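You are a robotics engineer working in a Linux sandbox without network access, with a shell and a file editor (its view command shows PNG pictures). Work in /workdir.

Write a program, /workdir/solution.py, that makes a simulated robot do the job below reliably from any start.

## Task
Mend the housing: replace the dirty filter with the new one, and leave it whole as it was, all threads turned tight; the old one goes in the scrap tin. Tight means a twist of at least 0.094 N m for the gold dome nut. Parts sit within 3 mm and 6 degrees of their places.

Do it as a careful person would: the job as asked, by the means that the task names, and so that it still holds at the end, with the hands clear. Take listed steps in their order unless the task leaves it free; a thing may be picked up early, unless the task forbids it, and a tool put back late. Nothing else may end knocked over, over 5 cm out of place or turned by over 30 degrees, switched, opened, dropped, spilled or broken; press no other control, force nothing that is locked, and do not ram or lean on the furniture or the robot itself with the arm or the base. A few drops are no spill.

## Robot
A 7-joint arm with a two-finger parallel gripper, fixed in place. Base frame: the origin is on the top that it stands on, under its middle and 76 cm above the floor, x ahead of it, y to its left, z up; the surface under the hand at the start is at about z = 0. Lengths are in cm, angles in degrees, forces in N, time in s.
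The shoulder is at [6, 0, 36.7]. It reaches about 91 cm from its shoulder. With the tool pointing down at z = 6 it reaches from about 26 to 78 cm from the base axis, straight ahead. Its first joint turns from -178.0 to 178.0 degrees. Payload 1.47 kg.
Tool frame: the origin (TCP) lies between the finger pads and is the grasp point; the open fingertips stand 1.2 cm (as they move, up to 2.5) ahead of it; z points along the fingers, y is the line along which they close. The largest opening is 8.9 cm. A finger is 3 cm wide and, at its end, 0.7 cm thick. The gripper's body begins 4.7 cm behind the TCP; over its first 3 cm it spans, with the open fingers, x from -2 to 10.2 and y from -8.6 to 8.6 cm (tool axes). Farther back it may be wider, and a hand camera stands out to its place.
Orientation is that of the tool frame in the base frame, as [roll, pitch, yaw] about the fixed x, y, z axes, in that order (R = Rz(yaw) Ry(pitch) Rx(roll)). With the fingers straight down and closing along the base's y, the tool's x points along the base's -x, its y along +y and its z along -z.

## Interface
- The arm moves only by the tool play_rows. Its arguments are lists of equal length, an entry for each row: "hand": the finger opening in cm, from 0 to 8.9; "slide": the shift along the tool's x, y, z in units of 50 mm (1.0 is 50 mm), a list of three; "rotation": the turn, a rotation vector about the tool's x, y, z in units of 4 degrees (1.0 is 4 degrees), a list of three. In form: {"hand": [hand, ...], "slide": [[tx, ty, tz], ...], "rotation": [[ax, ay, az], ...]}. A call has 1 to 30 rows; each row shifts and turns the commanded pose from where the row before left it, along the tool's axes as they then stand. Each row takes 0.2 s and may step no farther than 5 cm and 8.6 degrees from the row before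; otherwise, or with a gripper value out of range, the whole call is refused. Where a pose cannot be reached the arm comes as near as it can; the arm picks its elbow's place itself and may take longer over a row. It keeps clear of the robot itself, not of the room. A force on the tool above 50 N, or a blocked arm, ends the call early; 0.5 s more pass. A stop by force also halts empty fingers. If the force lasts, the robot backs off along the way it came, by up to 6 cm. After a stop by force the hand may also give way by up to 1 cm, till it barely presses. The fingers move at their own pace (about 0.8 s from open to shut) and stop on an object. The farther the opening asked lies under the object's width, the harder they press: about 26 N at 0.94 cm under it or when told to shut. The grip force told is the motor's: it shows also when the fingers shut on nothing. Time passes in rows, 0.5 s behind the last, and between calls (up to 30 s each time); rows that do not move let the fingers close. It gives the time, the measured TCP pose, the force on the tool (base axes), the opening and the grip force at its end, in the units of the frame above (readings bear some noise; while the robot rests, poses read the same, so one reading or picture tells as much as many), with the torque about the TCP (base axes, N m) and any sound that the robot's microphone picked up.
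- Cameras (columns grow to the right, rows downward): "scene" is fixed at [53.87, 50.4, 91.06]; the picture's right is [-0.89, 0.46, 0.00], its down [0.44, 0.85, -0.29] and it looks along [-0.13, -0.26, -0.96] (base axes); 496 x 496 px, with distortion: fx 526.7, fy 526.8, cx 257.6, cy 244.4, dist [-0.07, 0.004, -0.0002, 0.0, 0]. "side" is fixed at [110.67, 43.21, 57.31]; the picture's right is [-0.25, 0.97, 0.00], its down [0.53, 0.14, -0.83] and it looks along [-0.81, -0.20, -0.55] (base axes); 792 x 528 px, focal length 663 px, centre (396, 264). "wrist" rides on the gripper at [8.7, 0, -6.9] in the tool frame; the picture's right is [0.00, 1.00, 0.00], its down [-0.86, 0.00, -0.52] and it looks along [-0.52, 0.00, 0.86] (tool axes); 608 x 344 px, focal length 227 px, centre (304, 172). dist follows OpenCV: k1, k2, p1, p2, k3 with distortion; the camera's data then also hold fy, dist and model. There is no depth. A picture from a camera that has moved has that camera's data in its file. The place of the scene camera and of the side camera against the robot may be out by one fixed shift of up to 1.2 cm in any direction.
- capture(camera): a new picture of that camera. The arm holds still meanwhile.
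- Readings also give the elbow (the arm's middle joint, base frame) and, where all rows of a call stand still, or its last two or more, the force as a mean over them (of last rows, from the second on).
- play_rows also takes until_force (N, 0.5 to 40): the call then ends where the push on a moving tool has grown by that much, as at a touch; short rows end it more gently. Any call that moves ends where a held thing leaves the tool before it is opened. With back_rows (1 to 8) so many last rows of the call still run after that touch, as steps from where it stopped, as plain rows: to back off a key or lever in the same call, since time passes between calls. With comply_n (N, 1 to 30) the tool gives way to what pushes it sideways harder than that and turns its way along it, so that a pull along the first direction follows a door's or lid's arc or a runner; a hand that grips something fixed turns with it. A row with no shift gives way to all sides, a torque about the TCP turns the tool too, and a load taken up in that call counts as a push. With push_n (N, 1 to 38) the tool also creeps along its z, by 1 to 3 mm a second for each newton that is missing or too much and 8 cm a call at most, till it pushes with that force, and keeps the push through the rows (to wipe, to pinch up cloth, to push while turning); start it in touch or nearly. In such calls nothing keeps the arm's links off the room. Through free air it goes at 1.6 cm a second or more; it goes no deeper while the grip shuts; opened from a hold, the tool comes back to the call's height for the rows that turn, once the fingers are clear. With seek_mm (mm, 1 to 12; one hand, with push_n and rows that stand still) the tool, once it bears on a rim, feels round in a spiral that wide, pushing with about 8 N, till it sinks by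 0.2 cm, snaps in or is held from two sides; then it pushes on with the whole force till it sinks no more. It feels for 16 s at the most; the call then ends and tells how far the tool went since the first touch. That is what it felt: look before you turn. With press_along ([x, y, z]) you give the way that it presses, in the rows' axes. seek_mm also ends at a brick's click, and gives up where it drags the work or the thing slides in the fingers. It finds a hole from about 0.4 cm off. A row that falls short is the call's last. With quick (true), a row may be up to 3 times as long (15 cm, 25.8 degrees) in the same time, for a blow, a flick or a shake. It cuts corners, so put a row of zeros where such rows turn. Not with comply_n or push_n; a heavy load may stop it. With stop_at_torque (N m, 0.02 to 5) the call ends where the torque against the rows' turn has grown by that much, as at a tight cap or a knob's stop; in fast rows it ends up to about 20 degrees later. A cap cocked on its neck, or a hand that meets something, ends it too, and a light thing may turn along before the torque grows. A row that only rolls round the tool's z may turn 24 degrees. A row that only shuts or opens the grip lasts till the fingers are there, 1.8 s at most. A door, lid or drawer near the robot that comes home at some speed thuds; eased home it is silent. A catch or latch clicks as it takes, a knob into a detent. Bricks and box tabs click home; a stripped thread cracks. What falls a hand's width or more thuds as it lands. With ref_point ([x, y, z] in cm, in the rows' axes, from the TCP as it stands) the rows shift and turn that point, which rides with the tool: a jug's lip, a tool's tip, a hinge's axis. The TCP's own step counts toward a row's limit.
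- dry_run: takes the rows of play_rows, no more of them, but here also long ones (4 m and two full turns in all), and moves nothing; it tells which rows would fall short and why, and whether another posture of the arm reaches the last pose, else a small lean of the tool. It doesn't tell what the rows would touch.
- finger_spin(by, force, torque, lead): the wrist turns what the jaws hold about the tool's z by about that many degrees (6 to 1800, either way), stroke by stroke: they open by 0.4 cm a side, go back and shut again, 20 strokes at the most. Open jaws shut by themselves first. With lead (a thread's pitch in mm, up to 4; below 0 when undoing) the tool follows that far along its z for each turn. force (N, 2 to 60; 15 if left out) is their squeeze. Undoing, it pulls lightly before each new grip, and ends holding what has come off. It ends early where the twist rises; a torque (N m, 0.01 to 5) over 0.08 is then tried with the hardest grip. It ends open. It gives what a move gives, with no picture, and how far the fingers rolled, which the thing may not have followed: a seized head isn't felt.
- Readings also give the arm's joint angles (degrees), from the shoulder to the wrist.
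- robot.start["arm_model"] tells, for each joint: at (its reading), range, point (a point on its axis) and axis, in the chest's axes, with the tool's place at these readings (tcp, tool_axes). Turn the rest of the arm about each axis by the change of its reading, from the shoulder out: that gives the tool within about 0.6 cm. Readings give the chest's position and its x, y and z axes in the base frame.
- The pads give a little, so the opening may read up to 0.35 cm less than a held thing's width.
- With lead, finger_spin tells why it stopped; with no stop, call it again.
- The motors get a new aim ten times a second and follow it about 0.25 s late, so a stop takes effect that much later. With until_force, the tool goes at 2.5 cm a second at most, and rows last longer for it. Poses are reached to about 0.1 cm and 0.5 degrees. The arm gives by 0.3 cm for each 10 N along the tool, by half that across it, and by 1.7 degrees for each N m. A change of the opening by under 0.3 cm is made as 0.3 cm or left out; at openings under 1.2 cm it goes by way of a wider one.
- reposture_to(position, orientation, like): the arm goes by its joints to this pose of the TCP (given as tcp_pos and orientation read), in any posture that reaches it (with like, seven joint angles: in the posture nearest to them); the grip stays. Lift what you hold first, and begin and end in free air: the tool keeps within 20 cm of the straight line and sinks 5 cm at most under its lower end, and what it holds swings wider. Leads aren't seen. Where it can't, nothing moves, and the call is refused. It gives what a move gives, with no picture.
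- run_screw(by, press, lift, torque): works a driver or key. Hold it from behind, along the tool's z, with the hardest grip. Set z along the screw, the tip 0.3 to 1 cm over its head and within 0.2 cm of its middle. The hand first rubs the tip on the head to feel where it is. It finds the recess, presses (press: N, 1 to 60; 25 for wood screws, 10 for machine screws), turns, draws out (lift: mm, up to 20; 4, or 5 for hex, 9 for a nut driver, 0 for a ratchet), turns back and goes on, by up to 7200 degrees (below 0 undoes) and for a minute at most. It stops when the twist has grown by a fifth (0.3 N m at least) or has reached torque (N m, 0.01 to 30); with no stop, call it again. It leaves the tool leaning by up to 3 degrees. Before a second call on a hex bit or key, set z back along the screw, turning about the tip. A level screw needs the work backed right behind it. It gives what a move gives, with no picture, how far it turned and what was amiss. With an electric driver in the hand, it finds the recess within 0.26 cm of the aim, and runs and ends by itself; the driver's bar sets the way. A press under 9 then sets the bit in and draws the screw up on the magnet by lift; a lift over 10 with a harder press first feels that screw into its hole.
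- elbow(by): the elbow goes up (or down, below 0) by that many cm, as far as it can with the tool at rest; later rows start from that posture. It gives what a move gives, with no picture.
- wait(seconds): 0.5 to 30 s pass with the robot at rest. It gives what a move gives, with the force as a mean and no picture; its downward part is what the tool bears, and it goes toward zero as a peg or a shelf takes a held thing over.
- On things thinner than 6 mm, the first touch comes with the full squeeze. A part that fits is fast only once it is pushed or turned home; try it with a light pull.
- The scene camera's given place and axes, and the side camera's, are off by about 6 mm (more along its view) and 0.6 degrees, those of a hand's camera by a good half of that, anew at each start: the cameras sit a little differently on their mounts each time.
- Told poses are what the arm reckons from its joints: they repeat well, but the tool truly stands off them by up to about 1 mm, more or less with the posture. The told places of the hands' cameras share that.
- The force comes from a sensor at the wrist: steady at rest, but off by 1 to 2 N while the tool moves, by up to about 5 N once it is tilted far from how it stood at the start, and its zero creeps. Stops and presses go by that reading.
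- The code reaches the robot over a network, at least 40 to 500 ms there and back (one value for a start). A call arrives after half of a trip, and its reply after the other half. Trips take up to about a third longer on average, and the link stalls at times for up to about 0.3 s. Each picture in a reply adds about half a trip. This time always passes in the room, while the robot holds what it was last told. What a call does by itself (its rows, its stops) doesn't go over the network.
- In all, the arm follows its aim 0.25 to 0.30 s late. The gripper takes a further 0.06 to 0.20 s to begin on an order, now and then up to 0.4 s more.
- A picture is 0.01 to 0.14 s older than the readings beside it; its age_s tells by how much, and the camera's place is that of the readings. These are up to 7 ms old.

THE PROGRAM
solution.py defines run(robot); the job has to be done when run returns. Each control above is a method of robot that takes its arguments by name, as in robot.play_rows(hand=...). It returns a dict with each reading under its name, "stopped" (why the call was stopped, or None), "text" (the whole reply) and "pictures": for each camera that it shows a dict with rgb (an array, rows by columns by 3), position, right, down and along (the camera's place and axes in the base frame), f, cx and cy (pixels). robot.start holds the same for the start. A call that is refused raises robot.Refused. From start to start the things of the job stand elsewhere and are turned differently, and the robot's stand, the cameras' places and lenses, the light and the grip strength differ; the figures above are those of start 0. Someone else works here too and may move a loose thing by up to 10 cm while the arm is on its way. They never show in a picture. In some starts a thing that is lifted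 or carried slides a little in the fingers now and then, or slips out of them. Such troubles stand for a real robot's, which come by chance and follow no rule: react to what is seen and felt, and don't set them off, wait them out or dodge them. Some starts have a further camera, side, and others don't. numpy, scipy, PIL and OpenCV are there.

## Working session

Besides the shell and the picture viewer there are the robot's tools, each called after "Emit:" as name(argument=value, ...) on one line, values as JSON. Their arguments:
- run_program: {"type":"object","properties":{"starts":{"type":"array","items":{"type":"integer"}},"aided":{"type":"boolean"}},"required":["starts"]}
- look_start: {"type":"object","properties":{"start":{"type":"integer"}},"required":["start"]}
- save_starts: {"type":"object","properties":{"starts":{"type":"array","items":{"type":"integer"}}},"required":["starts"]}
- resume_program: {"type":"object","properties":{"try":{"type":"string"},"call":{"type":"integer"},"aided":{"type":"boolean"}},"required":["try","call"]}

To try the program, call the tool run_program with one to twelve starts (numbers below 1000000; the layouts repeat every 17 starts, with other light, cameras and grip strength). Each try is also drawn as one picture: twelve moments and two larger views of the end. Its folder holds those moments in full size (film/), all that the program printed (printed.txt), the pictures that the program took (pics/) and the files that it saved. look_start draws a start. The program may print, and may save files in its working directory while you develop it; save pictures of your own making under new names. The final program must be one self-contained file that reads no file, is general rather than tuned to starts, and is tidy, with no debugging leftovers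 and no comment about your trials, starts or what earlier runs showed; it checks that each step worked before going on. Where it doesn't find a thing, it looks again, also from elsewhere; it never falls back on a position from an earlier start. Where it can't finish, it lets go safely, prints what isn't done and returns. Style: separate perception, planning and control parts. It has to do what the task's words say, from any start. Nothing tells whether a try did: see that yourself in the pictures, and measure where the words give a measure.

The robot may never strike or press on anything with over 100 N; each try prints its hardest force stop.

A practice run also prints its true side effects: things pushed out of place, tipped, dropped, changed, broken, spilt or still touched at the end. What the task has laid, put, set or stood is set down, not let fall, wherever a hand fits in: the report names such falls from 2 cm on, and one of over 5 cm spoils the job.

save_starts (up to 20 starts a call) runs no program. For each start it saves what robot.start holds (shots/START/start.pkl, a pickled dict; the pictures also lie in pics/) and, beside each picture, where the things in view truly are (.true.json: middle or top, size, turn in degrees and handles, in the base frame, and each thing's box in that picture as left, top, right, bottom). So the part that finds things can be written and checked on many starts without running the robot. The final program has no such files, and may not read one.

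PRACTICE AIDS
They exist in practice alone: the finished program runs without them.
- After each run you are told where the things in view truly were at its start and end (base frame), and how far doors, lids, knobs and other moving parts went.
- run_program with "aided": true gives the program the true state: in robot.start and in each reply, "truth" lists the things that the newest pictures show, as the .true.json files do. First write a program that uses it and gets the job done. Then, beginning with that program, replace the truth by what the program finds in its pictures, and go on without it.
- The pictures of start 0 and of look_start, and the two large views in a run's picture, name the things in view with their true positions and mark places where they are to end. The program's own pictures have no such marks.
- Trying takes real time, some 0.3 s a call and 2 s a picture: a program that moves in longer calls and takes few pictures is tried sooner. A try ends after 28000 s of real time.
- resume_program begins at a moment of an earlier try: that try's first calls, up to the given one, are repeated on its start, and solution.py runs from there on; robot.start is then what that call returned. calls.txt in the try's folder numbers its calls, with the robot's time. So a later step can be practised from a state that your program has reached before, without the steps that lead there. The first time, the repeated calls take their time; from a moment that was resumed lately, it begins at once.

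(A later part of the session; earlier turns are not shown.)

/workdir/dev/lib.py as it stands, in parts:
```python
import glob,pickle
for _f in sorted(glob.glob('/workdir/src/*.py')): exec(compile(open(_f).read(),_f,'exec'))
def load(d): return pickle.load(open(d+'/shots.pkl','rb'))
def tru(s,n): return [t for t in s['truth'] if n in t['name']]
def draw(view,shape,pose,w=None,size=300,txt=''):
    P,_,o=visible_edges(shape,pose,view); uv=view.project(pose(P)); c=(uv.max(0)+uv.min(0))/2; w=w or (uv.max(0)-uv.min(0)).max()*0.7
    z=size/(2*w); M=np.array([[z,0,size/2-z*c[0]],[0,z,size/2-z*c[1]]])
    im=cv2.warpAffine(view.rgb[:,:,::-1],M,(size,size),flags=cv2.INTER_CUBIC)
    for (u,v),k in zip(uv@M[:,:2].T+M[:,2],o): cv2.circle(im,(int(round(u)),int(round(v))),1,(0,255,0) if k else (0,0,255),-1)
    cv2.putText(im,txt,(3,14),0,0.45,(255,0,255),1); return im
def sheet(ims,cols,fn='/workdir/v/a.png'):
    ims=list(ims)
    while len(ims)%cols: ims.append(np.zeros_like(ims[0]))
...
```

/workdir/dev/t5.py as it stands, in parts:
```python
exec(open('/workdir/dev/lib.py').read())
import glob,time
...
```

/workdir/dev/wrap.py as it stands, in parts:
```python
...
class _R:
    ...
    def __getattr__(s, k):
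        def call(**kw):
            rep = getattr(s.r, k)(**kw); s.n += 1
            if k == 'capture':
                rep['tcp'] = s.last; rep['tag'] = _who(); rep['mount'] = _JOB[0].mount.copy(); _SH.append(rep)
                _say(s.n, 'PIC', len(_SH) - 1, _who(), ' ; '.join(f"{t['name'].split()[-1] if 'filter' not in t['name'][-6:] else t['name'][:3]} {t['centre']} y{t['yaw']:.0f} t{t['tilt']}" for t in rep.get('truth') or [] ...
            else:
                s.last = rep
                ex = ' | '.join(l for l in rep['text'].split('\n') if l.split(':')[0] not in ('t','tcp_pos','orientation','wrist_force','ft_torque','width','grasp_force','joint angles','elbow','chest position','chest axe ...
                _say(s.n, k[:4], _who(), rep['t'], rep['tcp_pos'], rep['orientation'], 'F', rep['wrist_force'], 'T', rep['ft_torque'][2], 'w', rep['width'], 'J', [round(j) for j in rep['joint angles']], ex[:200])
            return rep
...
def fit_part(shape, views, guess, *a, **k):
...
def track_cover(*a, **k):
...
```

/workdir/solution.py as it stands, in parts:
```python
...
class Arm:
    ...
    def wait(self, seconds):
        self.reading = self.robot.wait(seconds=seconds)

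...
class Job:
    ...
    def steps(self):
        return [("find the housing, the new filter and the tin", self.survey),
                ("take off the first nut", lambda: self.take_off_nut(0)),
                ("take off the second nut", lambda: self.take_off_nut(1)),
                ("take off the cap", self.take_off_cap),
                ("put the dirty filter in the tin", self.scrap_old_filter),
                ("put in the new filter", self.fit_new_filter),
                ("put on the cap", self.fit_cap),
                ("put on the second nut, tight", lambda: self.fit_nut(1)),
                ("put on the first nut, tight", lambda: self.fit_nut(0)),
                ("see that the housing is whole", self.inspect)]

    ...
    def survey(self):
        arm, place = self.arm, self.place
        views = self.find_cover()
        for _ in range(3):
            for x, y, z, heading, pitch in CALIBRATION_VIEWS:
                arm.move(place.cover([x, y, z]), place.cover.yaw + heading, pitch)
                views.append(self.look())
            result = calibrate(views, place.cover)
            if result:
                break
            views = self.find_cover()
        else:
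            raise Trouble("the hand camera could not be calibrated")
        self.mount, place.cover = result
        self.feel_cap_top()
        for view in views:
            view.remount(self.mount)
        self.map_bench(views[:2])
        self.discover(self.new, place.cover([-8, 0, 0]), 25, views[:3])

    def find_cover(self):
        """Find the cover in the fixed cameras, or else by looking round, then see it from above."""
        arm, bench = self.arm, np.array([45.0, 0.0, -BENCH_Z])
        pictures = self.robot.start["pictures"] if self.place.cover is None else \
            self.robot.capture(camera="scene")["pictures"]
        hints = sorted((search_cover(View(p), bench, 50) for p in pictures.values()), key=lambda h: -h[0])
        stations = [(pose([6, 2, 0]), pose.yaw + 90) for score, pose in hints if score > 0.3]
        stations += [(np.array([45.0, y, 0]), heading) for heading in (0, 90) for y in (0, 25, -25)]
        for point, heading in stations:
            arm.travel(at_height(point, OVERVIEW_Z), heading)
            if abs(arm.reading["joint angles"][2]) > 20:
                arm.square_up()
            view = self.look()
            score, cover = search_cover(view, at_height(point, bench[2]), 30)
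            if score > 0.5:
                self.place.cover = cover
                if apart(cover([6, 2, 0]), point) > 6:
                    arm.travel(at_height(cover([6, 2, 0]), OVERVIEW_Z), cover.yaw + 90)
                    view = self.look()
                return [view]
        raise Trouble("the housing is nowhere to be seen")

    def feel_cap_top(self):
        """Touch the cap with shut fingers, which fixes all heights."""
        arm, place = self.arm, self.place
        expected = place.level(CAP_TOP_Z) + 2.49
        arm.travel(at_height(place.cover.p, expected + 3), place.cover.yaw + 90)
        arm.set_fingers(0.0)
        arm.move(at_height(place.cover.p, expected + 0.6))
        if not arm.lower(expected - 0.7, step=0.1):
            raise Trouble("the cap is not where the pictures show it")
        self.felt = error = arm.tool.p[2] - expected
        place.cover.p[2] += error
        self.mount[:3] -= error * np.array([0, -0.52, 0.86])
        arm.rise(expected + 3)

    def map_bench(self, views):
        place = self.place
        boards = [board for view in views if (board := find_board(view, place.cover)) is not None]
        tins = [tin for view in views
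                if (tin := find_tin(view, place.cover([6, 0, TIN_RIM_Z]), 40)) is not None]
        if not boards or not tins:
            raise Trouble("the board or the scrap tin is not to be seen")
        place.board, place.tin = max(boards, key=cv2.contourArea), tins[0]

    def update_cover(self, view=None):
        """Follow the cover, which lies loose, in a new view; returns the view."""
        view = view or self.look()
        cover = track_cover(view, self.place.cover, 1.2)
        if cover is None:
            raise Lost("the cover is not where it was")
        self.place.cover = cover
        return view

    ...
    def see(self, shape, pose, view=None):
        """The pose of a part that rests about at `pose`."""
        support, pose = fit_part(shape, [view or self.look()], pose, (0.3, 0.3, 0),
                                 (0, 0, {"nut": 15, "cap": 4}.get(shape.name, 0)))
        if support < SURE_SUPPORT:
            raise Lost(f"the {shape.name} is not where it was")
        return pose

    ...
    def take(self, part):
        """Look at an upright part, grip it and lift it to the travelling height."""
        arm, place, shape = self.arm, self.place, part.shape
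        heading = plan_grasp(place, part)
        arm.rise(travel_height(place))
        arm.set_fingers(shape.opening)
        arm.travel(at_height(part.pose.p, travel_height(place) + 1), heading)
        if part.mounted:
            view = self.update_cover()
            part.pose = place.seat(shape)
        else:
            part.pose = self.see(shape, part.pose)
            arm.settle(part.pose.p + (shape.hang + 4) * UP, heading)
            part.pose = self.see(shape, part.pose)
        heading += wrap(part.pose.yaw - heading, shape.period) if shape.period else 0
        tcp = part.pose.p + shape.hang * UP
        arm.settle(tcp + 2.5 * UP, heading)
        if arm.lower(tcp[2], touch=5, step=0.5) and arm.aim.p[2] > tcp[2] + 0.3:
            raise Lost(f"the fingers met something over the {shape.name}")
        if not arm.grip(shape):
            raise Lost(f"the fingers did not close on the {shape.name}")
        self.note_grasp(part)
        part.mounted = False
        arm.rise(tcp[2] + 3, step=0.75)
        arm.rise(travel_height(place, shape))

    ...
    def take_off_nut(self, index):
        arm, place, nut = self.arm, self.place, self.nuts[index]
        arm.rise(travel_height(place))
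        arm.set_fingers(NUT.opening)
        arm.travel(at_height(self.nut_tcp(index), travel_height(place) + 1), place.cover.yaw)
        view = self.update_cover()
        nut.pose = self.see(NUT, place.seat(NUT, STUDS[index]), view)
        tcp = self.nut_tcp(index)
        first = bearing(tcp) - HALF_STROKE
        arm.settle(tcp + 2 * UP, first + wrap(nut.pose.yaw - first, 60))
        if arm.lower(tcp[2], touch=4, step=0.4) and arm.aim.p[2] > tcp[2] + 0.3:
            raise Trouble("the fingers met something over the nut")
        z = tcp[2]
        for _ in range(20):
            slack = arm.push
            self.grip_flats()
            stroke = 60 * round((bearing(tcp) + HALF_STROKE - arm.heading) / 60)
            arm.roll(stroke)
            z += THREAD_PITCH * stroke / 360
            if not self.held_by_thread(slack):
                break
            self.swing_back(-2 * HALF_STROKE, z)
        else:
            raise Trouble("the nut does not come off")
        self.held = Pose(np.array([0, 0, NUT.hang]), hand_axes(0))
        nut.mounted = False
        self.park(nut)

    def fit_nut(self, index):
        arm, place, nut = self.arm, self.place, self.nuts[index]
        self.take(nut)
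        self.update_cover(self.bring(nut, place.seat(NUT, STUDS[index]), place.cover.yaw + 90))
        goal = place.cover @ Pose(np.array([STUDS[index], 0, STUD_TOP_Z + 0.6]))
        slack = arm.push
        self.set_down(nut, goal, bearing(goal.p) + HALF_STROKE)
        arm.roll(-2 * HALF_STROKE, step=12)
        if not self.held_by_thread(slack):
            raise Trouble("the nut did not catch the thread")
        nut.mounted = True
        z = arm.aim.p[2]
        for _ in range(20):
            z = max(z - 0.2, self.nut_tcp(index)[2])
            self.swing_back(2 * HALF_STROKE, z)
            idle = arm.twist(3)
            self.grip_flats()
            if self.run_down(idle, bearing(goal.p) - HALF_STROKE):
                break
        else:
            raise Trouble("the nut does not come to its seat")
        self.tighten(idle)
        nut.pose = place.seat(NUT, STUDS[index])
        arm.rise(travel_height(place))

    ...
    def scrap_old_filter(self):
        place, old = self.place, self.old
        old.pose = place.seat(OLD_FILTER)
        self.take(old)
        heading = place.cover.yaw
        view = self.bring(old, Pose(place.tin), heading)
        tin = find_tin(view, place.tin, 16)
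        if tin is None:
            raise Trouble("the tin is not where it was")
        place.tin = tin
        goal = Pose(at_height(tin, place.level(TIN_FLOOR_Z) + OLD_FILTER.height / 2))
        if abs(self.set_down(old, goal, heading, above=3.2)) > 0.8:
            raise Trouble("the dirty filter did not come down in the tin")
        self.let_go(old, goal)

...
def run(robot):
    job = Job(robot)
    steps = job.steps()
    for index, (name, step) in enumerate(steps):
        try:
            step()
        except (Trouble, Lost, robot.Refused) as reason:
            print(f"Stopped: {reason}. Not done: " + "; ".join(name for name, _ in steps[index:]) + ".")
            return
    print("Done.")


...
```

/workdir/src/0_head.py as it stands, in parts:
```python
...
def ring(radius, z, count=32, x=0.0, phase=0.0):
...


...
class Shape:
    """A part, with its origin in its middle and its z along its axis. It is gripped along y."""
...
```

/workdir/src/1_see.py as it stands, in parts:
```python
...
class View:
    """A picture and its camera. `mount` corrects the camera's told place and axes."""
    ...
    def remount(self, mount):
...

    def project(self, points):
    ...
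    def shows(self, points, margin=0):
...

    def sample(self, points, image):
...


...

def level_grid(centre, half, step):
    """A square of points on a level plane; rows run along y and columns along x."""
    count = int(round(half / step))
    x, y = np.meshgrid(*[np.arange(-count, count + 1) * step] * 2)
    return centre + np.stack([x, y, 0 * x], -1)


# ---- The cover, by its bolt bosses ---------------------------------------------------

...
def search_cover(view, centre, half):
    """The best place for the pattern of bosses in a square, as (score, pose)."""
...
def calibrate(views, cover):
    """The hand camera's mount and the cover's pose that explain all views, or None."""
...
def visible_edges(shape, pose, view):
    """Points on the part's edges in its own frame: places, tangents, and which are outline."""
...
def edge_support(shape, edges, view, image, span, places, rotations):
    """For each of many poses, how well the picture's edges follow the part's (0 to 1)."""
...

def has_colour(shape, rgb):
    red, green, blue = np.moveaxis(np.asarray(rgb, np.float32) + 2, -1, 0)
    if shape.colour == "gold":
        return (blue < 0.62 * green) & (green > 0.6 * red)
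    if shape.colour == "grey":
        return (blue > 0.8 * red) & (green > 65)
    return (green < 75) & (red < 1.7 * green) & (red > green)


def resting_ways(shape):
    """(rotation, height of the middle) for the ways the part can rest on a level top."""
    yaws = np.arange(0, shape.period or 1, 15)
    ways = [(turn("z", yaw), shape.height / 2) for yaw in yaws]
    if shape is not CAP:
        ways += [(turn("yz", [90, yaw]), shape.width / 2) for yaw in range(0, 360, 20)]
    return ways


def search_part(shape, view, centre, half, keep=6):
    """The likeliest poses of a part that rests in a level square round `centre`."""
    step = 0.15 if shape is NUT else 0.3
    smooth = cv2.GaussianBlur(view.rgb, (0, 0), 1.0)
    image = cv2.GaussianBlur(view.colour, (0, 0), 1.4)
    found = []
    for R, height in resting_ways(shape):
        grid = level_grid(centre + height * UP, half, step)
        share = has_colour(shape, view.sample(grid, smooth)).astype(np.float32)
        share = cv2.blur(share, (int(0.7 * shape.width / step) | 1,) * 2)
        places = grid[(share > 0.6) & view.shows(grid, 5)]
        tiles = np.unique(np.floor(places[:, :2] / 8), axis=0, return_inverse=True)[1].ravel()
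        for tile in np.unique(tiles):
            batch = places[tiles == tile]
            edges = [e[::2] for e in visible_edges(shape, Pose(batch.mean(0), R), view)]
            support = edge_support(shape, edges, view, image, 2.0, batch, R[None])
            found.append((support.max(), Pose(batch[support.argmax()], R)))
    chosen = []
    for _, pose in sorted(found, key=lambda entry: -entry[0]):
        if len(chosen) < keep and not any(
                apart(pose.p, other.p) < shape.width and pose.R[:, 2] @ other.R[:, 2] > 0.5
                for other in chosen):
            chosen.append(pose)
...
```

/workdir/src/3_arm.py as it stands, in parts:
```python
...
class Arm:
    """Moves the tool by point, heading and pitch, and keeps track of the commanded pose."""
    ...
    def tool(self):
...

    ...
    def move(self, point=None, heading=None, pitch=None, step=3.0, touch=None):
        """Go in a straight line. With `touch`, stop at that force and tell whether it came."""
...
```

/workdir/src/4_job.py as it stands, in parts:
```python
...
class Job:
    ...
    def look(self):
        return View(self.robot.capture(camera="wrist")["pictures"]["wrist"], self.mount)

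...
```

```bash
cd /workdir; sed -n '38,100p' runs/018_start101/log.txt | sed 's/take_off_nut>//; s/ play / /' | cut -c1-150
```

```text
29 settle>move 54.5 [37.72, 18.97, 12.05] [-179.8, -0.3, -95.0] F [-0.1, 0.1, 0.2] T 0.0 w 2.8 J [80, 10, -46, 149, 18, 24, 113] 
30 lower>move 56.4 [37.66, 18.99, 10.03] [-179.8, -0.3, -95.0] F [0.0, 0.1, 0.4] T 0.0 w 2.8 J [76, 15, -40, 149, 26, 22, 107] 
31 grip_flats>grip>set_fingers 58.2 [37.63, 18.97, 10.04] [-179.9, -0.3, -94.9] F [-1.3, 0.2, 0.5] T 0.08 w 1.36 J [76, 15, -40, 149, 26, 22, 107] 
32 roll 61.2 [37.64, 18.99, 10.1] [-179.8, 0.1, 145.1] F [-4.0, 2.0, 1.3] T -0.01 w 1.32 J [33, 11, -2, 150, 0, 20, -114] 
33 held_by_thread>move 62.2 [37.66, 18.9, 10.1] [-179.7, 0.0, 145.1] F [-1.8, 1.1, -4.2] T 0.01 w 1.32 J [32, 11, -2, 150, 0, 20, -114] 
34 held_by_thread>move 63.2 [37.66, 18.91, 10.1] [-179.7, 0.0, 145.1] F [-4.4, -1.2, 0.1] T 0.0 w 1.32 J [32, 11, -2, 150, 0, 20, -114] 
35 swing_back>set_fingers 65.1 [37.73, 18.96, 10.06] [-179.7, 0.0, 145.1] F [0.0, 0.1, 0.5] T 0.0 w 2.84 J [32, 11, -2, 150, 0, 20, -114] 
36 swing_back>roll 67.9 [37.72, 18.98, 10.11] [179.9, -0.2, -95.2] F [-0.1, -0.6, 0.5] T -0.03 w 2.84 J [77, 15, -42, 148, 27, 22, 106] 
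37 swing_back>move 68.9 [37.73, 18.95, 10.16] [-180.0, -0.3, -94.9] F [-0.2, 0.2, 0.2] T 0.0 w 2.84 J [77, 15, -42, 148, 27, 22, 106] 
38 grip_flats>grip>set_fingers 70.8 [37.64, 18.95, 10.13] [179.9, -0.3, -94.8] F [-2.9, 0.5, 0.6] T 0.0 w 1.27 J [77, 15, -42, 149, 27, 22, 106] 
39 roll 73.6 [37.67, 18.91, 10.21] [-179.5, 0.1, 145.1] F [-4.3, -0.7, 4.7] T -0.01 w 1.27 J [33, 11, -2, 150, 0, 20, -114] 
40 held_by_thread>move 74.6 [37.67, 18.9, 10.21] [-179.6, 0.1, 145.1] F [0.2, 0.6, -5.5] T -0.01 w 1.27 J [33, 11, -2, 150, 0, 20, -114] 
41 held_by_thread>move 75.6 [37.67, 18.9, 10.21] [-179.5, 0.2, 145.1] F [-3.1, -1.1, 0.0] T -0.01 w 1.27 J [33, 11, -2, 150, 0, 20, -114] 
42 swing_back>set_fingers 77.4 [37.72, 18.92, 10.11] [-179.5, 0.2, 145.1] F [-0.1, 0.2, 0.2] T 0.0 w 2.84 J [33, 11, -2, 150, 0, 20, -114] 
43 swing_back>roll 80.2 [37.75, 19.0, 10.15] [-179.8, -0.4, -95.0] F [0.2, -0.5, -0.2] T 0.0 w 2.84 J [77, 15, -42, 148, 26, 22, 107] 
44 swing_back>move 81.2 [37.71, 18.97, 10.27] [-179.8, -0.5, -94.6] F [0.0, 0.3, 0.1] T 0.0 w 2.84 J [77, 15, -42, 149, 26, 22, 107] 
45 grip_flats>grip>set_fingers 83.2 [37.64, 18.96, 10.24] [180.0, -0.5, -94.6] F [-2.3, 0.8, 0.3] T -0.02 w 1.27 J [77, 15, -42, 149, 26, 22, 107] 
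46 roll 86.0 [37.7, 18.89, 10.3] [-179.6, 0.0, 144.9] F [-2.5, -1.6, 3.3] T -0.01 w 1.32 J [32, 10, -1, 150, 0, 20, -114] 
47 held_by_thread>move 87.0 [37.69, 18.91, 10.3] [-179.6, 0.0, 144.9] F [1.4, -0.4, -6.5] T -0.01 w 1.27 J [32, 10, -1, 150, 0, 20, -114] 
48 held_by_thread>move 88.0 [37.68, 18.97, 10.3] [-179.6, 0.0, 145.0] F [-1.7, -1.3, 2.3] T 0.0 w 1.32 J [32, 10, -1, 150, 0, 20, -114] 
49 swing_back>set_fingers 89.5 [37.67, 18.96, 10.21] [-179.7, 0.0, 145.0] F [-0.3, 0.3, 0.0] T 0.0 w 2.84 J [32, 11, -1, 150, 0, 20, -114] 
50 swing_back>roll 92.4 [37.75, 18.95, 10.25] [-179.9, -0.2, -94.9] F [-0.4, 0.1, 0.0] T 0.0 w 2.84 J [76, 15, -40, 149, 25, 22, 107] 
51 swing_back>move 93.4 [37.73, 18.94, 10.26] [179.9, -0.1, -94.8] F [-0.2, 0.3, 0.1] T 0.0 w 2.84 J [75, 14, -40, 149, 25, 22, 107] 
52 grip_flats>grip>set_fingers 95.2 [37.66, 18.94, 10.36] [179.8, -0.1, -94.8] F [-2.9, 0.2, 0.9] T 0.01 w 1.32 J [76, 14, -40, 149, 25, 22, 108] 
53 roll 98.0 [37.58, 19.02, 10.39] [-179.9, 0.2, 145.7] F [-4.3, 0.5, 3.7] T -0.01 w 1.32 J [31, 10, 0, 150, 0, 20, -114] 
54 held_by_thread>move 99.0 [37.59, 19.02, 10.39] [-179.8, 0.0, 145.7] F [-2.2, 1.7, -1.5] T -0.01 w 1.32 J [31, 10, 0, 150, 0, 20, -114] 
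55 held_by_thread>move 100.0 [37.61, 18.89, 10.49] [-179.7, 0.0, 145.3] F [-1.9, -0.2, -5.3] T 0.01 w 1.32 J [31, 10, 0, 150, 0, 20, -114] 
56 held_by_thread>move 101.0 [37.59, 18.95, 10.41] [-179.7, 0.0, 145.2] F [-6.3, -1.9, 2.7] T -0.01 w 1.32 J [31, 10, 0, 150, 0, 20, -114] 
57 swing_back>set_fingers 103.6 [37.59, 18.94, 10.4] [-179.7, 0.0, 145.2] F [-0.4, 0.1, 0.4] T 0.0 w 2.84 J [31, 10, 0, 150, 0, 20, -114] 
58 swing_back>roll 106.4 [37.69, 18.95, 10.26] [179.9, -0.3, -95.1] F [-0.2, -0.3, 0.3] T 0.0 w 2.84 J [71, 14, -36, 149, 22, 22, 110] 
59 swing_back>move 107.5 [37.7, 19.0, 10.32] [179.9, -0.3, -94.9] F [-0.1, 0.2, 0.3] T 0.01 w 2.84 J [71, 14, -36, 149, 22, 22, 110] 
60 grip_flats>grip>set_fingers 109.3 [37.66, 18.99, 10.41] [179.8, -0.3, -94.9] F [-2.0, 0.1, 0.7] T -0.01 w 1.27 J [71, 13, -37, 149, 21, 22, 110] 
61 roll 112.2 [37.7, 18.9, 10.49] [-179.8, 0.1, 145.5] F [-1.8, -2.1, 2.5] T -0.01 w 1.27 J [29, 10, 2, 150, -2, 20, -114] 
62 held_by_thread>move 113.2 [37.69, 18.9, 10.49] [-179.8, 0.2, 145.2] F [0.7, -2.5, -2.3] T 0.01 w 1.27 J [29, 10, 2, 150, -2, 20, -113] 
63 held_by_thread>move 114.1 [37.69, 18.91, 10.49] [-179.8, 0.2, 145.2] F [-1.3, -3.6, 2.8] T 0.0 w 1.27 J [29, 10, 2, 150, -2, 20, -113] 
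64 swing_back>set_fingers 116.3 [37.69, 18.9, 10.49] [-179.8, 0.1, 145.2] F [0.0, 0.1, 0.2] T -0.01 w 2.84 J [29, 10, 2, 150, -2, 20, -113] 
65 swing_back>roll 119.1 [37.72, 18.91, 10.38] [179.8, -0.1, -95.1] F [0.6, 0.2, 0.4] T -0.01 w 2.84 J [68, 13, -34, 149, 19, 22, 112] 
66 swing_back>move 120.1 [37.7, 18.98, 10.5] [179.9, -0.1, -94.8] F [-0.1, 0.1, 0.2] T 0.0 w 2.84 J [68, 12, -34, 149, 19, 22, 112] 
67 grip_flats>grip>set_fingers 122.0 [37.65, 18.97, 10.48] [179.8, -0.1, -94.8] F [-1.8, 0.3, 0.1] T 0.01 w 1.27 J [68, 12, -34, 149, 19, 22, 112] 
68 roll 124.9 [37.68, 18.92, 10.55] [-179.7, 0.2, 145.4] F [-1.2, -3.7, 2.9] T -0.01 w 1.32 J [27, 10, 3, 150, -3, 21, -112] 
69 held_by_thread>move 125.9 [37.68, 18.91, 10.56] [-179.7, 0.2, 145.2] F [1.4, 0.4, -5.7] T -0.01 w 1.27 J [27, 10, 3, 150, -3, 20, -112] 
70 held_by_thread>move 126.9 [37.68, 18.92, 10.55] [-179.7, 0.3, 145.0] F [-1.3, -3.4, 2.4] T 0.01 w 1.27 J [27, 10, 3, 150, -3, 21, -112] 
71 swing_back>set_fingers 128.7 [37.73, 18.94, 10.48] [-179.7, 0.3, 145.0] F [-0.1, 0.0, 0.2] T 0.0 w 2.84 J [27, 10, 3, 150, -3, 20, -112] 
72 swing_back>roll 131.5 [37.63, 18.94, 10.46] [179.9, -0.3, -95.0] F [-0.4, 0.2, 0.1] T 0.01 w 2.84 J [69, 13, -35, 149, 19, 22, 112] 
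73 swing_back>move 132.4 [37.68, 18.94, 10.55] [179.9, -0.3, -94.7] F [-0.2, 0.1, 0.2] T 0.0 w 2.84 J [69, 12, -35, 149, 19, 22, 112] 
74 grip_flats>grip>set_fingers 134.2 [37.67, 18.94, 10.55] [179.9, -0.3, -94.7] F [-0.5, 0.2, 0.1] T 0.0 w 1.32 J [69, 12, -35, 149, 19, 22, 112] 
75 roll 137.2 [37.67, 18.94, 10.63] [-179.8, 0.1, 145.3] F [-1.8, -1.3, 3.0] T -0.02 w 1.32 J [29, 10, 2, 150, -2, 21, -113] 
76 held_by_thread>move 138.3 [37.66, 18.94, 10.63] [-179.8, 0.1, 145.2] F [1.3, 0.5, -5.1] T 0.0 w 1.32 J [29, 10, 2, 150, -2, 21, -113] 
77 held_by_thread>move 139.3 [37.67, 18.94, 10.63] [-179.7, 0.1, 145.1] F [-2.0, -1.1, 2.6] T -0.01 w 1.32 J [29, 10, 2, 150, -2, 21, -113] 
78 swing_back>set_fingers 140.8 [37.72, 18.97, 10.58] [-179.7, 0.1, 145.1] F [-0.2, -0.1, 0.4] T 0.0 w 2.84 J [29, 10, 2, 150, -2, 21, -113] 
79 swing_back>roll 143.6 [37.71, 18.93, 10.56] [-180.0, 0.0, -95.2] F [0.0, 0.2, 0.2] T 0.0 w 2.84 J [67, 12, -33, 149, 18, 22, 113] 
80 swing_back>move 144.6 [37.68, 18.95, 10.64] [180.0, -0.1, -94.9] F [-0.1, 0.4, 0.2] T 0.01 w 2.84 J [67, 12, -33, 149, 18, 22, 113] 
81 grip_flats>grip>set_fingers 146.4 [37.66, 18.95, 10.62] [179.9, -0.1, -94.9] F [-0.9, 0.1, 0.2] T 0.0 w 1.32 J [67, 12, -33, 149, 18, 22, 113] 
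82 roll 149.2 [37.7, 18.89, 10.71] [-179.8, 0.2, 145.5] F [-1.7, -0.5, 3.1] T -0.02 w 1.27 J [28, 10, 3, 150, -2, 21, -113] 
83 held_by_thread>move 150.2 [37.7, 18.89, 10.71] [-179.8, 0.2, 145.3] F [1.3, 1.0, -5.5] T 0.01 w 1.27 J [28, 10, 3, 150, -2, 21, -113] 
84 held_by_thread>move 151.2 [37.7, 18.89, 10.71] [-179.8, 0.2, 145.3] F [-1.8, -0.8, 2.7] T 0.0 w 1.27 J [28, 10, 3, 150, -2, 21, -113] 
85 swing_back>set_fingers 153.0 [37.73, 18.91, 10.66] [-179.8, 0.2, 145.3] F [-0.1, 0.3, 0.2] T 0.0 w 2.84 J [28, 10, 3, 150, -2, 21, -113] 
86 swing_back>roll 155.8 [37.69, 18.96, 10.64] [179.7, -0.1, -95.1] F [-0.1, 0.0, 0.3] T 0.0 w 2.84 J [68, 12, -34, 149, 19, 22, 112] 
87 swing_back>move 156.8 [37.69, 18.93, 10.73] [179.7, -0.1, -94.8] F [0.2, 0.2, 0.3] T 0.0 w 2.84 J [68, 12, -34, 149, 18, 22, 112] 
88 grip_flats>grip>set_fingers 158.6 [37.68, 18.92, 10.71] [179.9, -0.6, -94.8] F [0.0, -0.4, 0.2] T -0.01 w 1.27 J [69, 12, -35, 149, 17, 22, 113] 
89 roll 161.4 [37.64, 18.95, 10.79] [-179.8, 0.4, 145.2] F [-1.1, -0.5, 3.4] T -0.01 w 1.32 J [30, 9, 0, 150, -1, 21, -113] 
90 held_by_thread>move 162.5 [37.65, 18.95, 10.79] [-179.6, 0.3, 145.3] F [-1.2, 0.4, -4.3] T 0.01 w 1.32 J [30, 9, 0, 150, -1, 21, -113] 
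91 held_by_thread>move 163.5 [37.65, 18.96, 10.79] [-179.6, 0.2, 145.2] F [-5.2, -1.7, 3.2] T -0.01 w 1.27 J [30, 9, 0, 150, -1, 21, -113] 
```

```bash
cd /workdir; cat > dev/e20.py <<'E'

def run(robot):
    a=Arm(robot); a.opening=2.5; p=a.aim.p.copy()
    def rep(tag):
        s=robot.capture(camera='wrist'); t=[t for t in s['truth'] if 'dirty' in t['name']]
        print(tag,a.reading['t'],a.reading['tcp_pos'],a.width,a.reading['grasp_force'],a.reading['stopped'],t and ((np.array(t[0]['centre'])-a.tool.p).round(1),t[0]['tilt']))
    rep('grip')
    try:
        for z in (1.5,3,4.5,7):
            a.move(p+[0,0,z],step=0.4); rep('up')
        for x in (4,8,12,17,23):
            a.move(p+[x,x*5/23,7],step=0.6); rep('on')
    except Trouble as e: rep(str(e))
E
cat src/0_head.py src/1_see.py src/2_plan.py src/3_arm.py dev/e20.py > solution.py
```

```text
(no output)
```

Emit:
resume_program(try="018_start102", call=219, aided=true)

```text
start 102: the program ran to its end; ended at 357 s after 7 calls; force stops 0; side effects: none; picture: runs/019_start102/film.png
truly, at the start (base frame, cm): new filter middle [28.4, 26.1, 3.2], turned -165.0 degrees; filter housing cap middle [41.2, 19.0, 6.6], turned 180.0 degrees; gold dome nut middle [44.8, 19.0, 8.2], turned -180.0 degrees; gold dome nut middle [37.6, 19.0, 8.2], turned -180.0 degrees; scrap top [64.3, 24.0, 1.6], turned 180.0 degrees; filter parts board middle [44.0, 20.0, 0.7], turned 180.0 degrees; engine side cover middle [47.4, 19.0, 4.9], turned -180.0 degrees
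truly, at the end (base frame, cm): new filter middle [28.4, 26.1, 3.2], turned -165.0 degrees; filter housing cap middle [30.6, 13.0, 2.1], turned 0.0 degrees; gold dome nut middle [24.8, 19.0, 2.0], turned -90.0 degrees; gold dome nut middle [32.2, 20.5, 2.0], turned 60.0 degrees; dirty filter middle [41.1, 19.0, 5.0], turned -180.0 degrees; scrap top [64.3, 24.0, 1.6], turned 180.0 degrees; engine side cover middle [47.3, 19.0, 4.9], turned -180.0 degrees; filter parts board middle [44.0, 20.0, 0.7], turned 180.0 degrees; filter leaflet middle [44.0, -4.0, 13.3], turned -180.0 degrees; scrap tin middle [64.3, 24.0, 2.7], turned 180.0 degrees
truly, parts that move: main bearing ring turns from 0 (shut) to 360 (open) degrees: 0 at the start, 0 to 0 on the way, 0 at the end
grip 353.0 [41.06, 19.09, 8.35] 3.81 26.5 None (array([ 0. ,  0. , -3.4]), 0)
up 354.7 [41.04, 19.04, 9.84] 3.81 27.0 None (array([ 0.1, -0. , -3.3]), 0)
up 356.4 [41.06, 19.06, 11.43] 3.81 0.3 None (array([ 0. , -0.1, -6.4]), 0)
the arm fell short (stopped in row 1: the held thing left the tool; the commanded pose is now the measured one) 357.0 [41.08, 19.07, 11.53] 2.52 0.1 stopped in row 1: the held thing left the tool; the commanded pose is now the measured one (array([ 0. , -0.1, -6.5]), 0)
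```

Emit:
resume_program(try="018_start101", call=225, aided=true)

```text
start 101: the program ran to its end; ended at 407 s after 19 calls; force stops 0; side effects: of old is still touched; picture: runs/020_start101/film.png
truly, at the start (base frame, cm): new filter middle [27.9, 22.5, 3.2], turned 45.0 degrees; filter housing cap middle [41.2, 19.0, 6.6], turned 180.0 degrees; gold dome nut middle [44.8, 19.0, 8.2], turned 180.0 degrees; gold dome nut middle [37.6, 19.0, 8.2], turned 180.0 degrees; scrap top [64.3, 24.0, 1.6], turned 180.0 degrees; filter leaflet middle [44.0, -4.0, 13.3], turned 180.0 degrees; engine side cover middle [47.4, 19.0, 4.9], turned 180.0 degrees; filter parts board middle [44.0, 20.0, 0.7], turned 180.0 degrees; main bearing ring middle [47.6, -28.2, 12.6], turned to 0.0 degrees (shut 0.0, open 360.0); scrap tin middle [64.3, 24.0, 2.7], turned 180.0 degrees; crankshaft middle [47.6, -28.2, 12.3], turned 180.0 degrees; connecting rod middle [43.9, -29.1, 9.1], turned to 0.0 degrees (shut 0.0, open 360.0)
truly, at the end (base frame, cm): new filter middle [28.0, 22.5, 3.2], turned 45.0 degrees; filter housing cap middle [24.7, 12.7, 2.0], turned -180.0 degrees; gold dome nut middle [35.2, 26.4, 2.2], turned 30.0 degrees; gold dome nut middle [30.7, 17.6, 2.0], turned 60.0 degrees; dirty filter middle [64.3, 23.9, 12.0], turned 176.0 degrees; scrap top [64.4, 24.0, 1.6], turned 180.0 degrees; scrap tin middle [64.4, 24.0, 2.7], turned 180.0 degrees; engine side cover middle [47.5, 18.9, 4.9], turned -180.0 degrees; filter parts board middle [44.1, 20.0, 0.7], turned 180.0 degrees; filter leaflet middle [44.0, -4.0, 13.3], turned 180.0 degrees
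truly, parts that move: main bearing ring turns from 0 (shut) to 360 (open) degrees: 0 at the start, 0 to 0 on the way, 0 at the end; connecting rod turns from 0 (shut) to 360 (open) degrees: 0 at the start, 0 to 0 on the way, 0 at the end
grip 383.7 [41.33, 18.92, 8.37] 3.79 21.5 None (array([-0. , -0. , -3.4]), 0)
up 385.7 [41.31, 18.9, 9.83] 3.79 21.1 None (array([-0.1,  0. , -3.3]), 0)
up 387.6 [41.33, 18.94, 11.4] 3.79 20.9 None (array([-0. , -0. , -3.4]), 0)
up 389.6 [41.34, 18.91, 12.76] 3.79 21.0 None (array([-0. , -0. , -3.4]), 0)
up 392.2 [41.34, 18.93, 15.38] 3.79 20.3 None (array([-0. , -0. , -3.4]), 0)
on 394.8 [45.31, 19.75, 15.31] 3.77 21.1 None (array([-0.1,  0.1, -3.4]), 0)
on 397.4 [49.28, 20.71, 15.36] 3.77 20.8 None (array([-0.1, -0. , -3.4]), 0)
on 400.0 [53.28, 21.48, 15.33] 3.77 20.4 None (array([-0.1,  0. , -3.4]), 0)
on 402.9 [58.26, 22.66, 15.34] 3.77 20.5 None (array([-0.1,  0. , -3.4]), 0)
on 406.3 [64.38, 23.97, 15.34] 3.77 21.5 None (array([-0.1, -0.1, -3.3]), 0)
```

```bash
cd /workdir; cat > dev/t6.py <<'E'
exec(open('/workdir/dev/lib.py').read())
S=load('runs/013_start1'); V=[View(s['pictures']['wrist']) for s in S[:16]]
m,c=calibrate(V,search_cover(V[1],np.array([45,15,2.7]),35)[1])
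def sc(x,r,z,idx):
    sh=Shape('x',[],[],[],'grey',1,1,1,1,0); E=(ring(r,z,60,x),ring(1,0,60,phase=90),np.zeros(60,bool))
    return np.mean([edge_support(sh,E,V[i],IM[i],1.1,c.p[None],c.R[None]) for i in idx])
IM=[cv2.GaussianBlur(v.colour,(0,0),0.7) for v in V]
print(sorted([(round(sc(x,r,z,(1,2,7,10,11)),2),round(x,1),round(r,1),round(z,1)) for x in np.arange(10,11.3,.2) for r in np.arange(1.9,3.5,.1) for z in np.arange(2.6,4.6,.2)])[-4:])
ims=[]
for i in (2,7,12,10):
    im=cv2.resize(V[i].rgb[:,:,::-1],None,fx=2,fy=2,interpolation=cv2.INTER_CUBIC)
    for x,r,z,col in ((10.6,5.2,0.6,(0,255,0)),(10.6,5.2,2.6,(0,255,255)),(10.6,3.2,3.6,(0,0,255)),(0,4.3,0.6,(255,0,0)),(10.6,5.8,0.6,(255,0,0))):
        for u in V[i].project(c(ring(r,z,50,x))): cv2.circle(im,tuple(int(round(t)) for t in (u+.5)*2-.5),1,col,-1)
    u=V[i].project(c([6,0,1]))*2; x0=int(np.clip(u[0]-330,0,556)); y0=int(np.clip(u[1]-260,0,168)); ims.append(im[y0:y0+520,x0:x0+660])
sheet(ims,2)
E
python3 dev/t6.py
```

```text
[(np.float32(0.17), np.float64(10.6), np.float64(2.8), np.float64(2.8)), (np.float32(0.18), np.float64(10.6), np.float64(2.9), np.float64(2.8)), (np.float32(0.19), np.float64(10.6), np.float64(2.1), np.float64(2.6)), (np.float32(0.2), np.float64(10.6), np.float64(2.0), np.float64(2.8))]
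```

View /workdir/v/a.png

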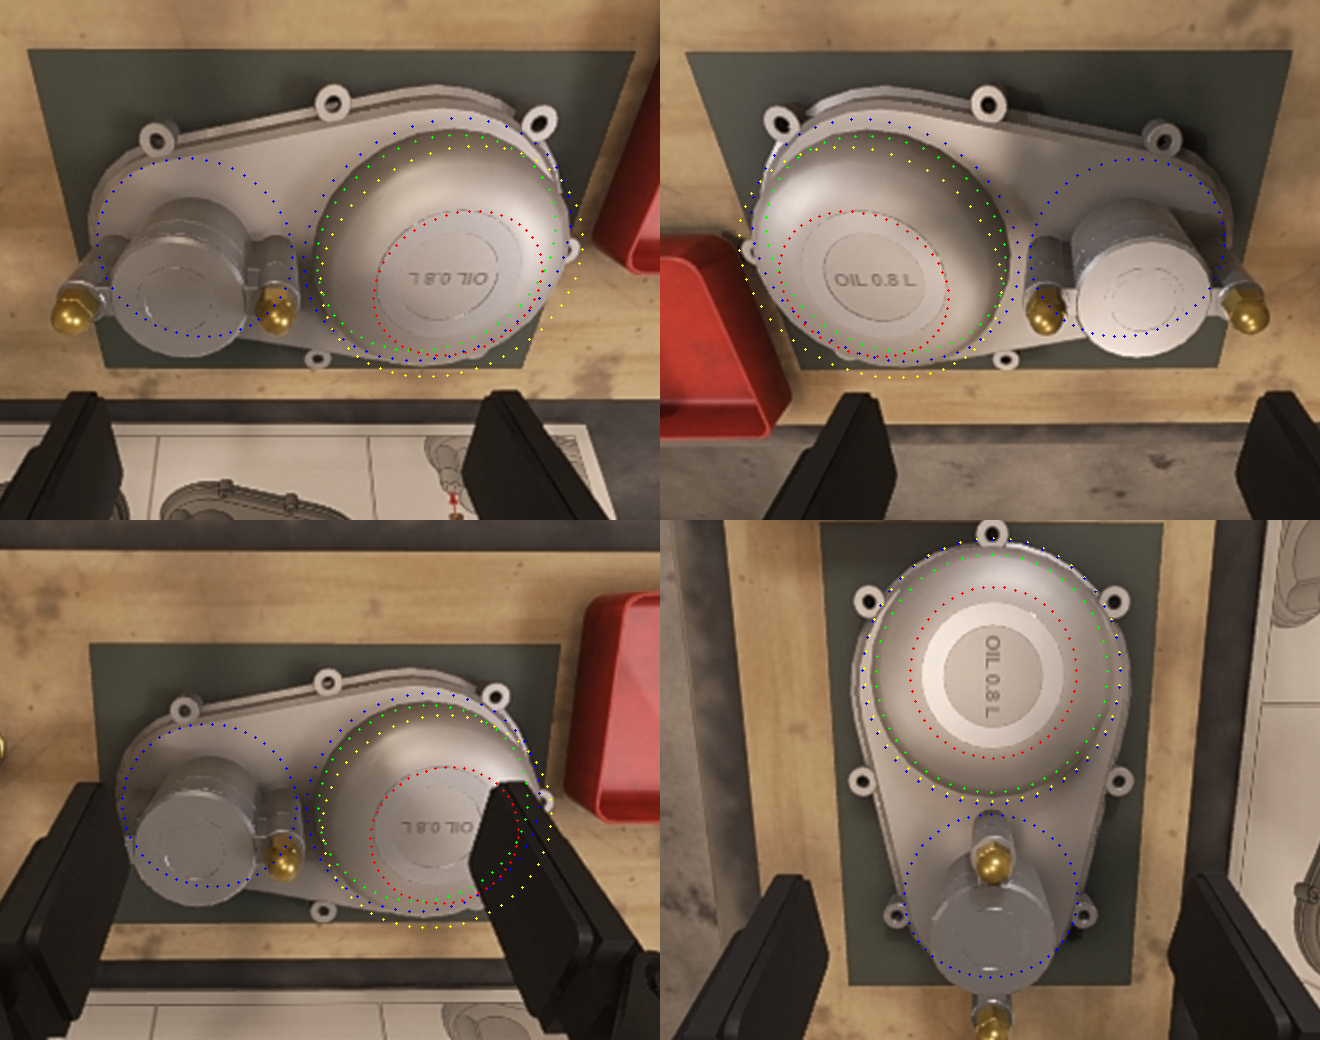

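```bash
cd /workdir; cat > src/0_head.py <<'E'
"""Replace the oil filter of an engine side cover.

The file has four parts: the shapes of things, perception, planning and control.
Lengths are in cm, angles in degrees, forces in N and torques in N m.
"""
from dataclasses import dataclass, field, replace

import cv2
import numpy as np
from scipy.optimize import least_squares
from scipy.sparse.csgraph import dijkstra
from scipy.spatial.transform import Rotation


# ======================================================================================
# Geometry and the shapes of things
# ======================================================================================

UP = np.array([0.0, 0.0, 1.0])


def turn(axes, degrees):
    return Rotation.from_euler(axes, degrees, degrees=True).as_matrix()


def wrap(angle, period=360.0):
    return (angle + period / 2) % period - period / 2


def azimuth(vector):
    return float(np.degrees(np.arctan2(vector[1], vector[0])))


def at_height(point, z):
    return np.array([point[0], point[1], z], float)


def apart(a, b):
    """Distance seen from above."""
    return np.linalg.norm(np.asarray(a)[..., :2] - np.asarray(b)[..., :2], axis=-1)


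def ring(radius, z, count=32, x=0.0, phase=0.0):
    angles = np.radians(phase) + np.arange(count) * 2 * np.pi / count
    return np.c_[x + radius * np.cos(angles), radius * np.sin(angles), np.full(count, z)]


def level_grid(centre, half, step):
    """A square of points on a level plane; rows run along y and columns along x."""
    count = int(round(half / step))
    x, y = np.meshgrid(*[np.arange(-count, count + 1) * step] * 2)
    return centre + np.stack([x, y, 0 * x], -1)


def hand_axes(heading, pitch=0.0):
    """The tool pointing down, its camera toward `heading` and raised by `pitch`."""
    return turn("z", heading) @ np.diag([1.0, -1.0, -1.0]) @ turn("y", pitch)


def heading_of(R):
    return azimuth(R[:, 1]) + 90


@dataclass
class Pose:
    p: np.ndarray
    R: np.ndarray = field(default_factory=lambda: np.eye(3))

    def __call__(self, points):
        return np.asarray(points, float) @ self.R.T + self.p

    def __matmul__(self, other):
        return Pose(self(other.p), self.R @ other.R)

    def inverse(self):
        return Pose(-self.R.T @ self.p, self.R.T)

    def shifted(self, vector):
        return Pose(self.p + vector, self.R)

    @property
    def yaw(self):
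        return azimuth(self.R[:, 0])

    @property
    def tilt(self):
        return float(np.degrees(np.arccos(np.clip(self.R[2, 2], -1, 1))))


@dataclass
class Slab:
    """A level rectangle: the pose of its middle and half of its sides."""
    pose: Pose
    half: np.ndarray

    def inset(self, points):
        """How far points lie inside it, seen from above."""
        return np.min(self.half - np.abs(self.pose.inverse()(points)[..., :2]), -1)


@dataclass
class Shape:
    """A part, with its origin in its middle and its z along its axis. It is gripped along y."""
    name: str
    solids: list          # the corner points of each convex piece
    circles: list         # (x, z, radius) of the round edges on its top
    footprint: list       # (x, radius) of discs that cover it from above
    colour: str
    height: float
    width: float          # between the fingers
    opening: float        # of the fingers that go round it
    hang: float           # of its middle under the TCP when it is held upright
    side_hang: float      # the same when it is held lying
    period: float         # the turn after which it can be gripped the same way; 0 if round

    @property
    def corners(self):
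        return np.vstack(self.solids)


# The cover's frame has its origin on the bore's axis, level with the tops of the seven
# bolt bosses, and its x toward the big dome.
BOSSES = np.array([(-1.2, 4.83, 0), (-1.2, -4.83, 0), (5.79, 6.21, 0), (5.79, -6.21, 0),
                   (14.0, 5.52, 0), (14.0, -5.52, 0), (16.8, 0, 0)])
BOSS_HOLE, BOSS_RADIUS = 0.33, 0.65
STUDS = (-3.6, 3.6)
THREAD_PITCH = 0.125

# Heights in the cover's frame.
BENCH_Z, BOARD_Z, MAT_Z, PLATE_Z = -2.72, -1.52, -1.32, 0.1
TIN_FLOOR_Z, TIN_RIM_Z = -1.12, 1.48
BORE_FLOOR_Z, CAP_SEAT_Z, NUT_SEAT_Z, CAP_TOP_Z, STUD_TOP_Z = 0.28, 3.08, 4.68, 4.73, 5.58

# The cover as upright cylinders: (x, y, top, radius).
COVER_BULK = np.array(
    [(x, 0, STUD_TOP_Z, 0.45) for x in STUDS] + [(x, 0, CAP_SEAT_Z, 0.9) for x in STUDS]
    + [(0, 0, CAP_SEAT_Z, 2.6), (10.6, 0, 1.8, 5.3), (10.6, 0, 2.8, 4.2)]
    + [(x, 0, PLATE_Z, 4.5 + 0.15 * x) for x in np.linspace(0, 10.6, 5)]
    + [(*boss, BOSS_RADIUS) for boss in BOSSES])
MAT_MIDDLE, MAT_HALF = np.array([5.7, 0, MAT_Z]), np.array([11.4, 7.5])
BOARD_HALF = np.array([25.5, 11.5])

NUT = Shape(
    "nut",
    [np.vstack([ring(0.73, -0.8, 6, phase=30), ring(0.73, 0.05, 6, phase=30)]
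               + [ring(0.61 * np.cos(a), 0.18 + 0.61 * np.sin(a), 16)
                  for a in np.radians([0, 22, 44, 66, 85])])],
    [], [(0, 0.8)], "gold",
    height=1.6, width=1.3, opening=2.8, hang=1.95, side_hang=2.1, period=60)
CAP = Shape(
    "cap",
    [np.vstack([ring(2.58, -0.8, 48), ring(2.58, 0.58, 48), ring(2.44, 0.85, 48)])]
    + [np.vstack([ring(0.89, -0.8, 24, x), ring(0.89, 0.79, 24, x)]) for x in STUDS],
    [(x, 0.79, r) for x in STUDS for r in (0.445, 0.89)], [(0, 2.6)] + [(x, 0.9) for x in STUDS],
    "grey", height=1.6, width=5.2, opening=7.0, hang=1.65, side_hang=0.0, period=180)
NEW_FILTER = Shape(
    "new filter", [np.vstack([ring(1.87, -2.0, 48), ring(1.87, 2.0, 48)])],
    [(0, 2.0, 1.87), (0, 2.02, 0.84)], [(0, 1.9)], "gold",
    height=4.0, width=3.8, opening=5.5, hang=3.4, side_hang=1.2, period=0)
OLD_FILTER = replace(NEW_FILTER, name="dirty filter", colour="dark")

E
python3 - <<'E'
s=open('/workdir/src/1_see.py').read()
a=s.index("def level_grid"); b=s.index("# ---- The cover, by its bolt")
s=s[:a]+s[b:]
s=s[:s.index("def has_colour")]+'''def has_colour(shape, rgb):
    red, green, blue = np.moveaxis(np.asarray(rgb, np.float32) + 2, -1, 0)
    if shape.colour == "gold":
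        return (blue < 0.62 * green) & (green > 0.6 * red)
    if shape.colour == "grey":
        return (blue > 0.8 * red) & (green > 65)
    return (green < 85) & (red < 1.7 * green) & (red > green)


def colour_share(shape, view, points):
    """The share of the points at which the picture has the part's colour."""
    return float(has_colour(shape, view.sample(points[None], view.rgb)).mean())


def lying(heading):
    """A part on its side, with its top end toward `heading`."""
    return turn("yz", [90, heading])


def search_part(shape, view, centre, half, ground, keep=4):
    """The likeliest poses of a part that rests on `ground(points)` near `centre`."""
    step = 0.15 if shape is NUT else 0.3
    ways = [(turn("z", yaw), shape.height / 2) for yaw in np.arange(0, shape.period or 1, 15)]
    if shape is not CAP:
        ways += [(lying(heading), shape.width / 2) for heading in range(0, 360, 20)]
    floor = level_grid(centre, half, step)
    floor[..., 2] = ground(floor)
    coloured = has_colour(shape, cv2.GaussianBlur(view.rgb, (0, 0), 1.0)).astype(np.float32)
    image = cv2.GaussianBlur(view.colour, (0, 0), 1.4)
    found = []
    for R, height in ways:
        grid = floor + height * UP
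        share = cv2.blur(view.sample(grid, coloured), (int(0.7 * shape.width / step) | 1,) * 2)
        places = grid[(share > 0.55) & view.shows(grid, 5)]
        tiles = np.floor(places[:, 0] / 8) * 1000 + np.floor(places[:, 1] / 8)
        for tile in np.unique(tiles):
            batch = places[tiles == tile]
            edges = [e[::2] for e in visible_edges(shape, Pose(batch.mean(0), R), view)]
            support = edge_support(shape, edges, view, image, 2.0, batch, R[None])
            found += [(support[i], Pose(batch[i], R)) for i in np.argsort(-support)[:30]]
    chosen = []
    for _, pose in sorted(found, key=lambda entry: -entry[0]):
        if not any(apart(pose.p, other.p) < shape.width and pose.R[:, 2] @ other.R[:, 2] > 0.5
                   for other in chosen):
            chosen.append(pose)
            if len(chosen) == keep:
                break
    return chosen


def fit_loose_part(shape, views, guess, ground):
    """(support, pose) of a part seen from several sides; one that rests flat is put flat."""
    support, pose = fit_part(shape, views, guess, (0.4, 0.4, 0.6), (9, 9, 10))
    if pose.tilt < 14:
        flat = Pose(at_height(pose.p, ground(pose.p) + shape.height / 2), turn("z", pose.yaw))
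    else:
        flat = Pose(at_height(pose.p, ground(pose.p) + shape.width / 2), lying(azimuth(pose.R[:, 2])))
    if abs(flat.p[2] - pose.p[2]) < 0.6 and flat.R[:, 2] @ pose.R[:, 2] > 0.93:
        flat_support, flat = fit_part(shape, views, flat, (0.3, 0.3, 0), (0, 0, 8))
        if flat_support > support - 0.05:
            return max(support, flat_support), flat
    return support, pose


def filter_in_bore(shape, view, seat):
    """Whether the top of that filter shows where it stands out of the bore."""
    top = replace(shape, solids=[np.vstack([ring(1.87, 1.6, 48), ring(1.87, 2.0, 48)])])
    support, pose = fit_part(top, [view], seat, (0.2, 0.2, 0), (0, 0, 0))
    return support > 0.25 and colour_share(shape, view, pose(ring(1.35, 2.0))) > 0.6


def grommet_shows(view, pose):
    """Whether the new filter's top end, by that pose, has the black rubber ring."""
    return colour_share(NEW_FILTER, view, pose(ring(0.66, 2.02))) < 0.5


# ---- The board and the tin, by their colours -----------------------------------------

def largest_slab(mask, grid, yaw):
    """The rectangle round the biggest patch of a mask, its x nearest to `yaw`; or None."""
    mask = cv2.morphologyEx(mask.astype(np.uint8), cv2.MORPH_OPEN, np.ones((3, 3)))
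    count, labels, stats, _ = cv2.connectedComponentsWithStats(mask)
    if count < 2:
        return None
    points = grid[labels == 1 + stats[1:, cv2.CC_STAT_AREA].argmax()]
    R = turn("z", yaw + wrap(cv2.minAreaRect(points[:, :2].astype(np.float32))[2] - yaw, 90))
    low, high = (points @ R).min(0), (points @ R).max(0)
    return Slab(Pose(R @ (low + high) / 2, R), (high - low)[:2] / 2)


def find_tin(view, cover):
    """The rim of the red tin, or None."""
    grid = level_grid(cover([8, 0, TIN_RIM_Z]), 40, 0.2)
    red, green, _ = np.moveaxis(view.sample(grid, view.rgb).astype(np.float32), -1, 0)
    tin = largest_slab((red > 1.7 * green + 8) & view.shows(grid), grid, cover.yaw)
    return tin if tin and 4 < tin.half.min() and tin.half.max() < 7 else None


def find_board(view, cover):
    """The top of the wooden board that the cover lies on, or None."""
    middle = cover([4, 0, BOARD_Z])
    grid = level_grid(middle, 38, 0.25)
    rgb = view.sample(grid, cv2.GaussianBlur(view.rgb, (0, 0), 1.0)).astype(np.float32) + 2
    warmth = np.log(rgb[..., 0] / rgb[..., 2])
    wooden = (warmth > 0.3) & (rgb[..., 1] > 0.65 * rgb[..., 0]) & view.shows(grid)
    near = wooden & (apart(grid, middle) < 14)
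    if near.sum() < 200:
        return None
    wooden &= warmth > np.median(warmth[near]) - 0.11
    wooden &= rgb[..., 1] > 0.68 * np.median(rgb[near][:, 1])
    return largest_slab(wooden, grid, cover.yaw)

'''
open('/workdir/src/1_see.py','w').write(s)
E
cat > src/2_plan.py <<'E'

# ======================================================================================
# Planning
# ======================================================================================

SHOULDER = np.array([6.0, 0.0, 0.0])
HALF_STROKE = 120          # of the last joint, either side of its middle
FINGER_REACH = 2.55
TIPPING_PITCH = 60         # lifts a lying part past its balance, so that it settles upright


class Trouble(Exception):
    """A step did not work and cannot be put right."""


@dataclass(eq=False)
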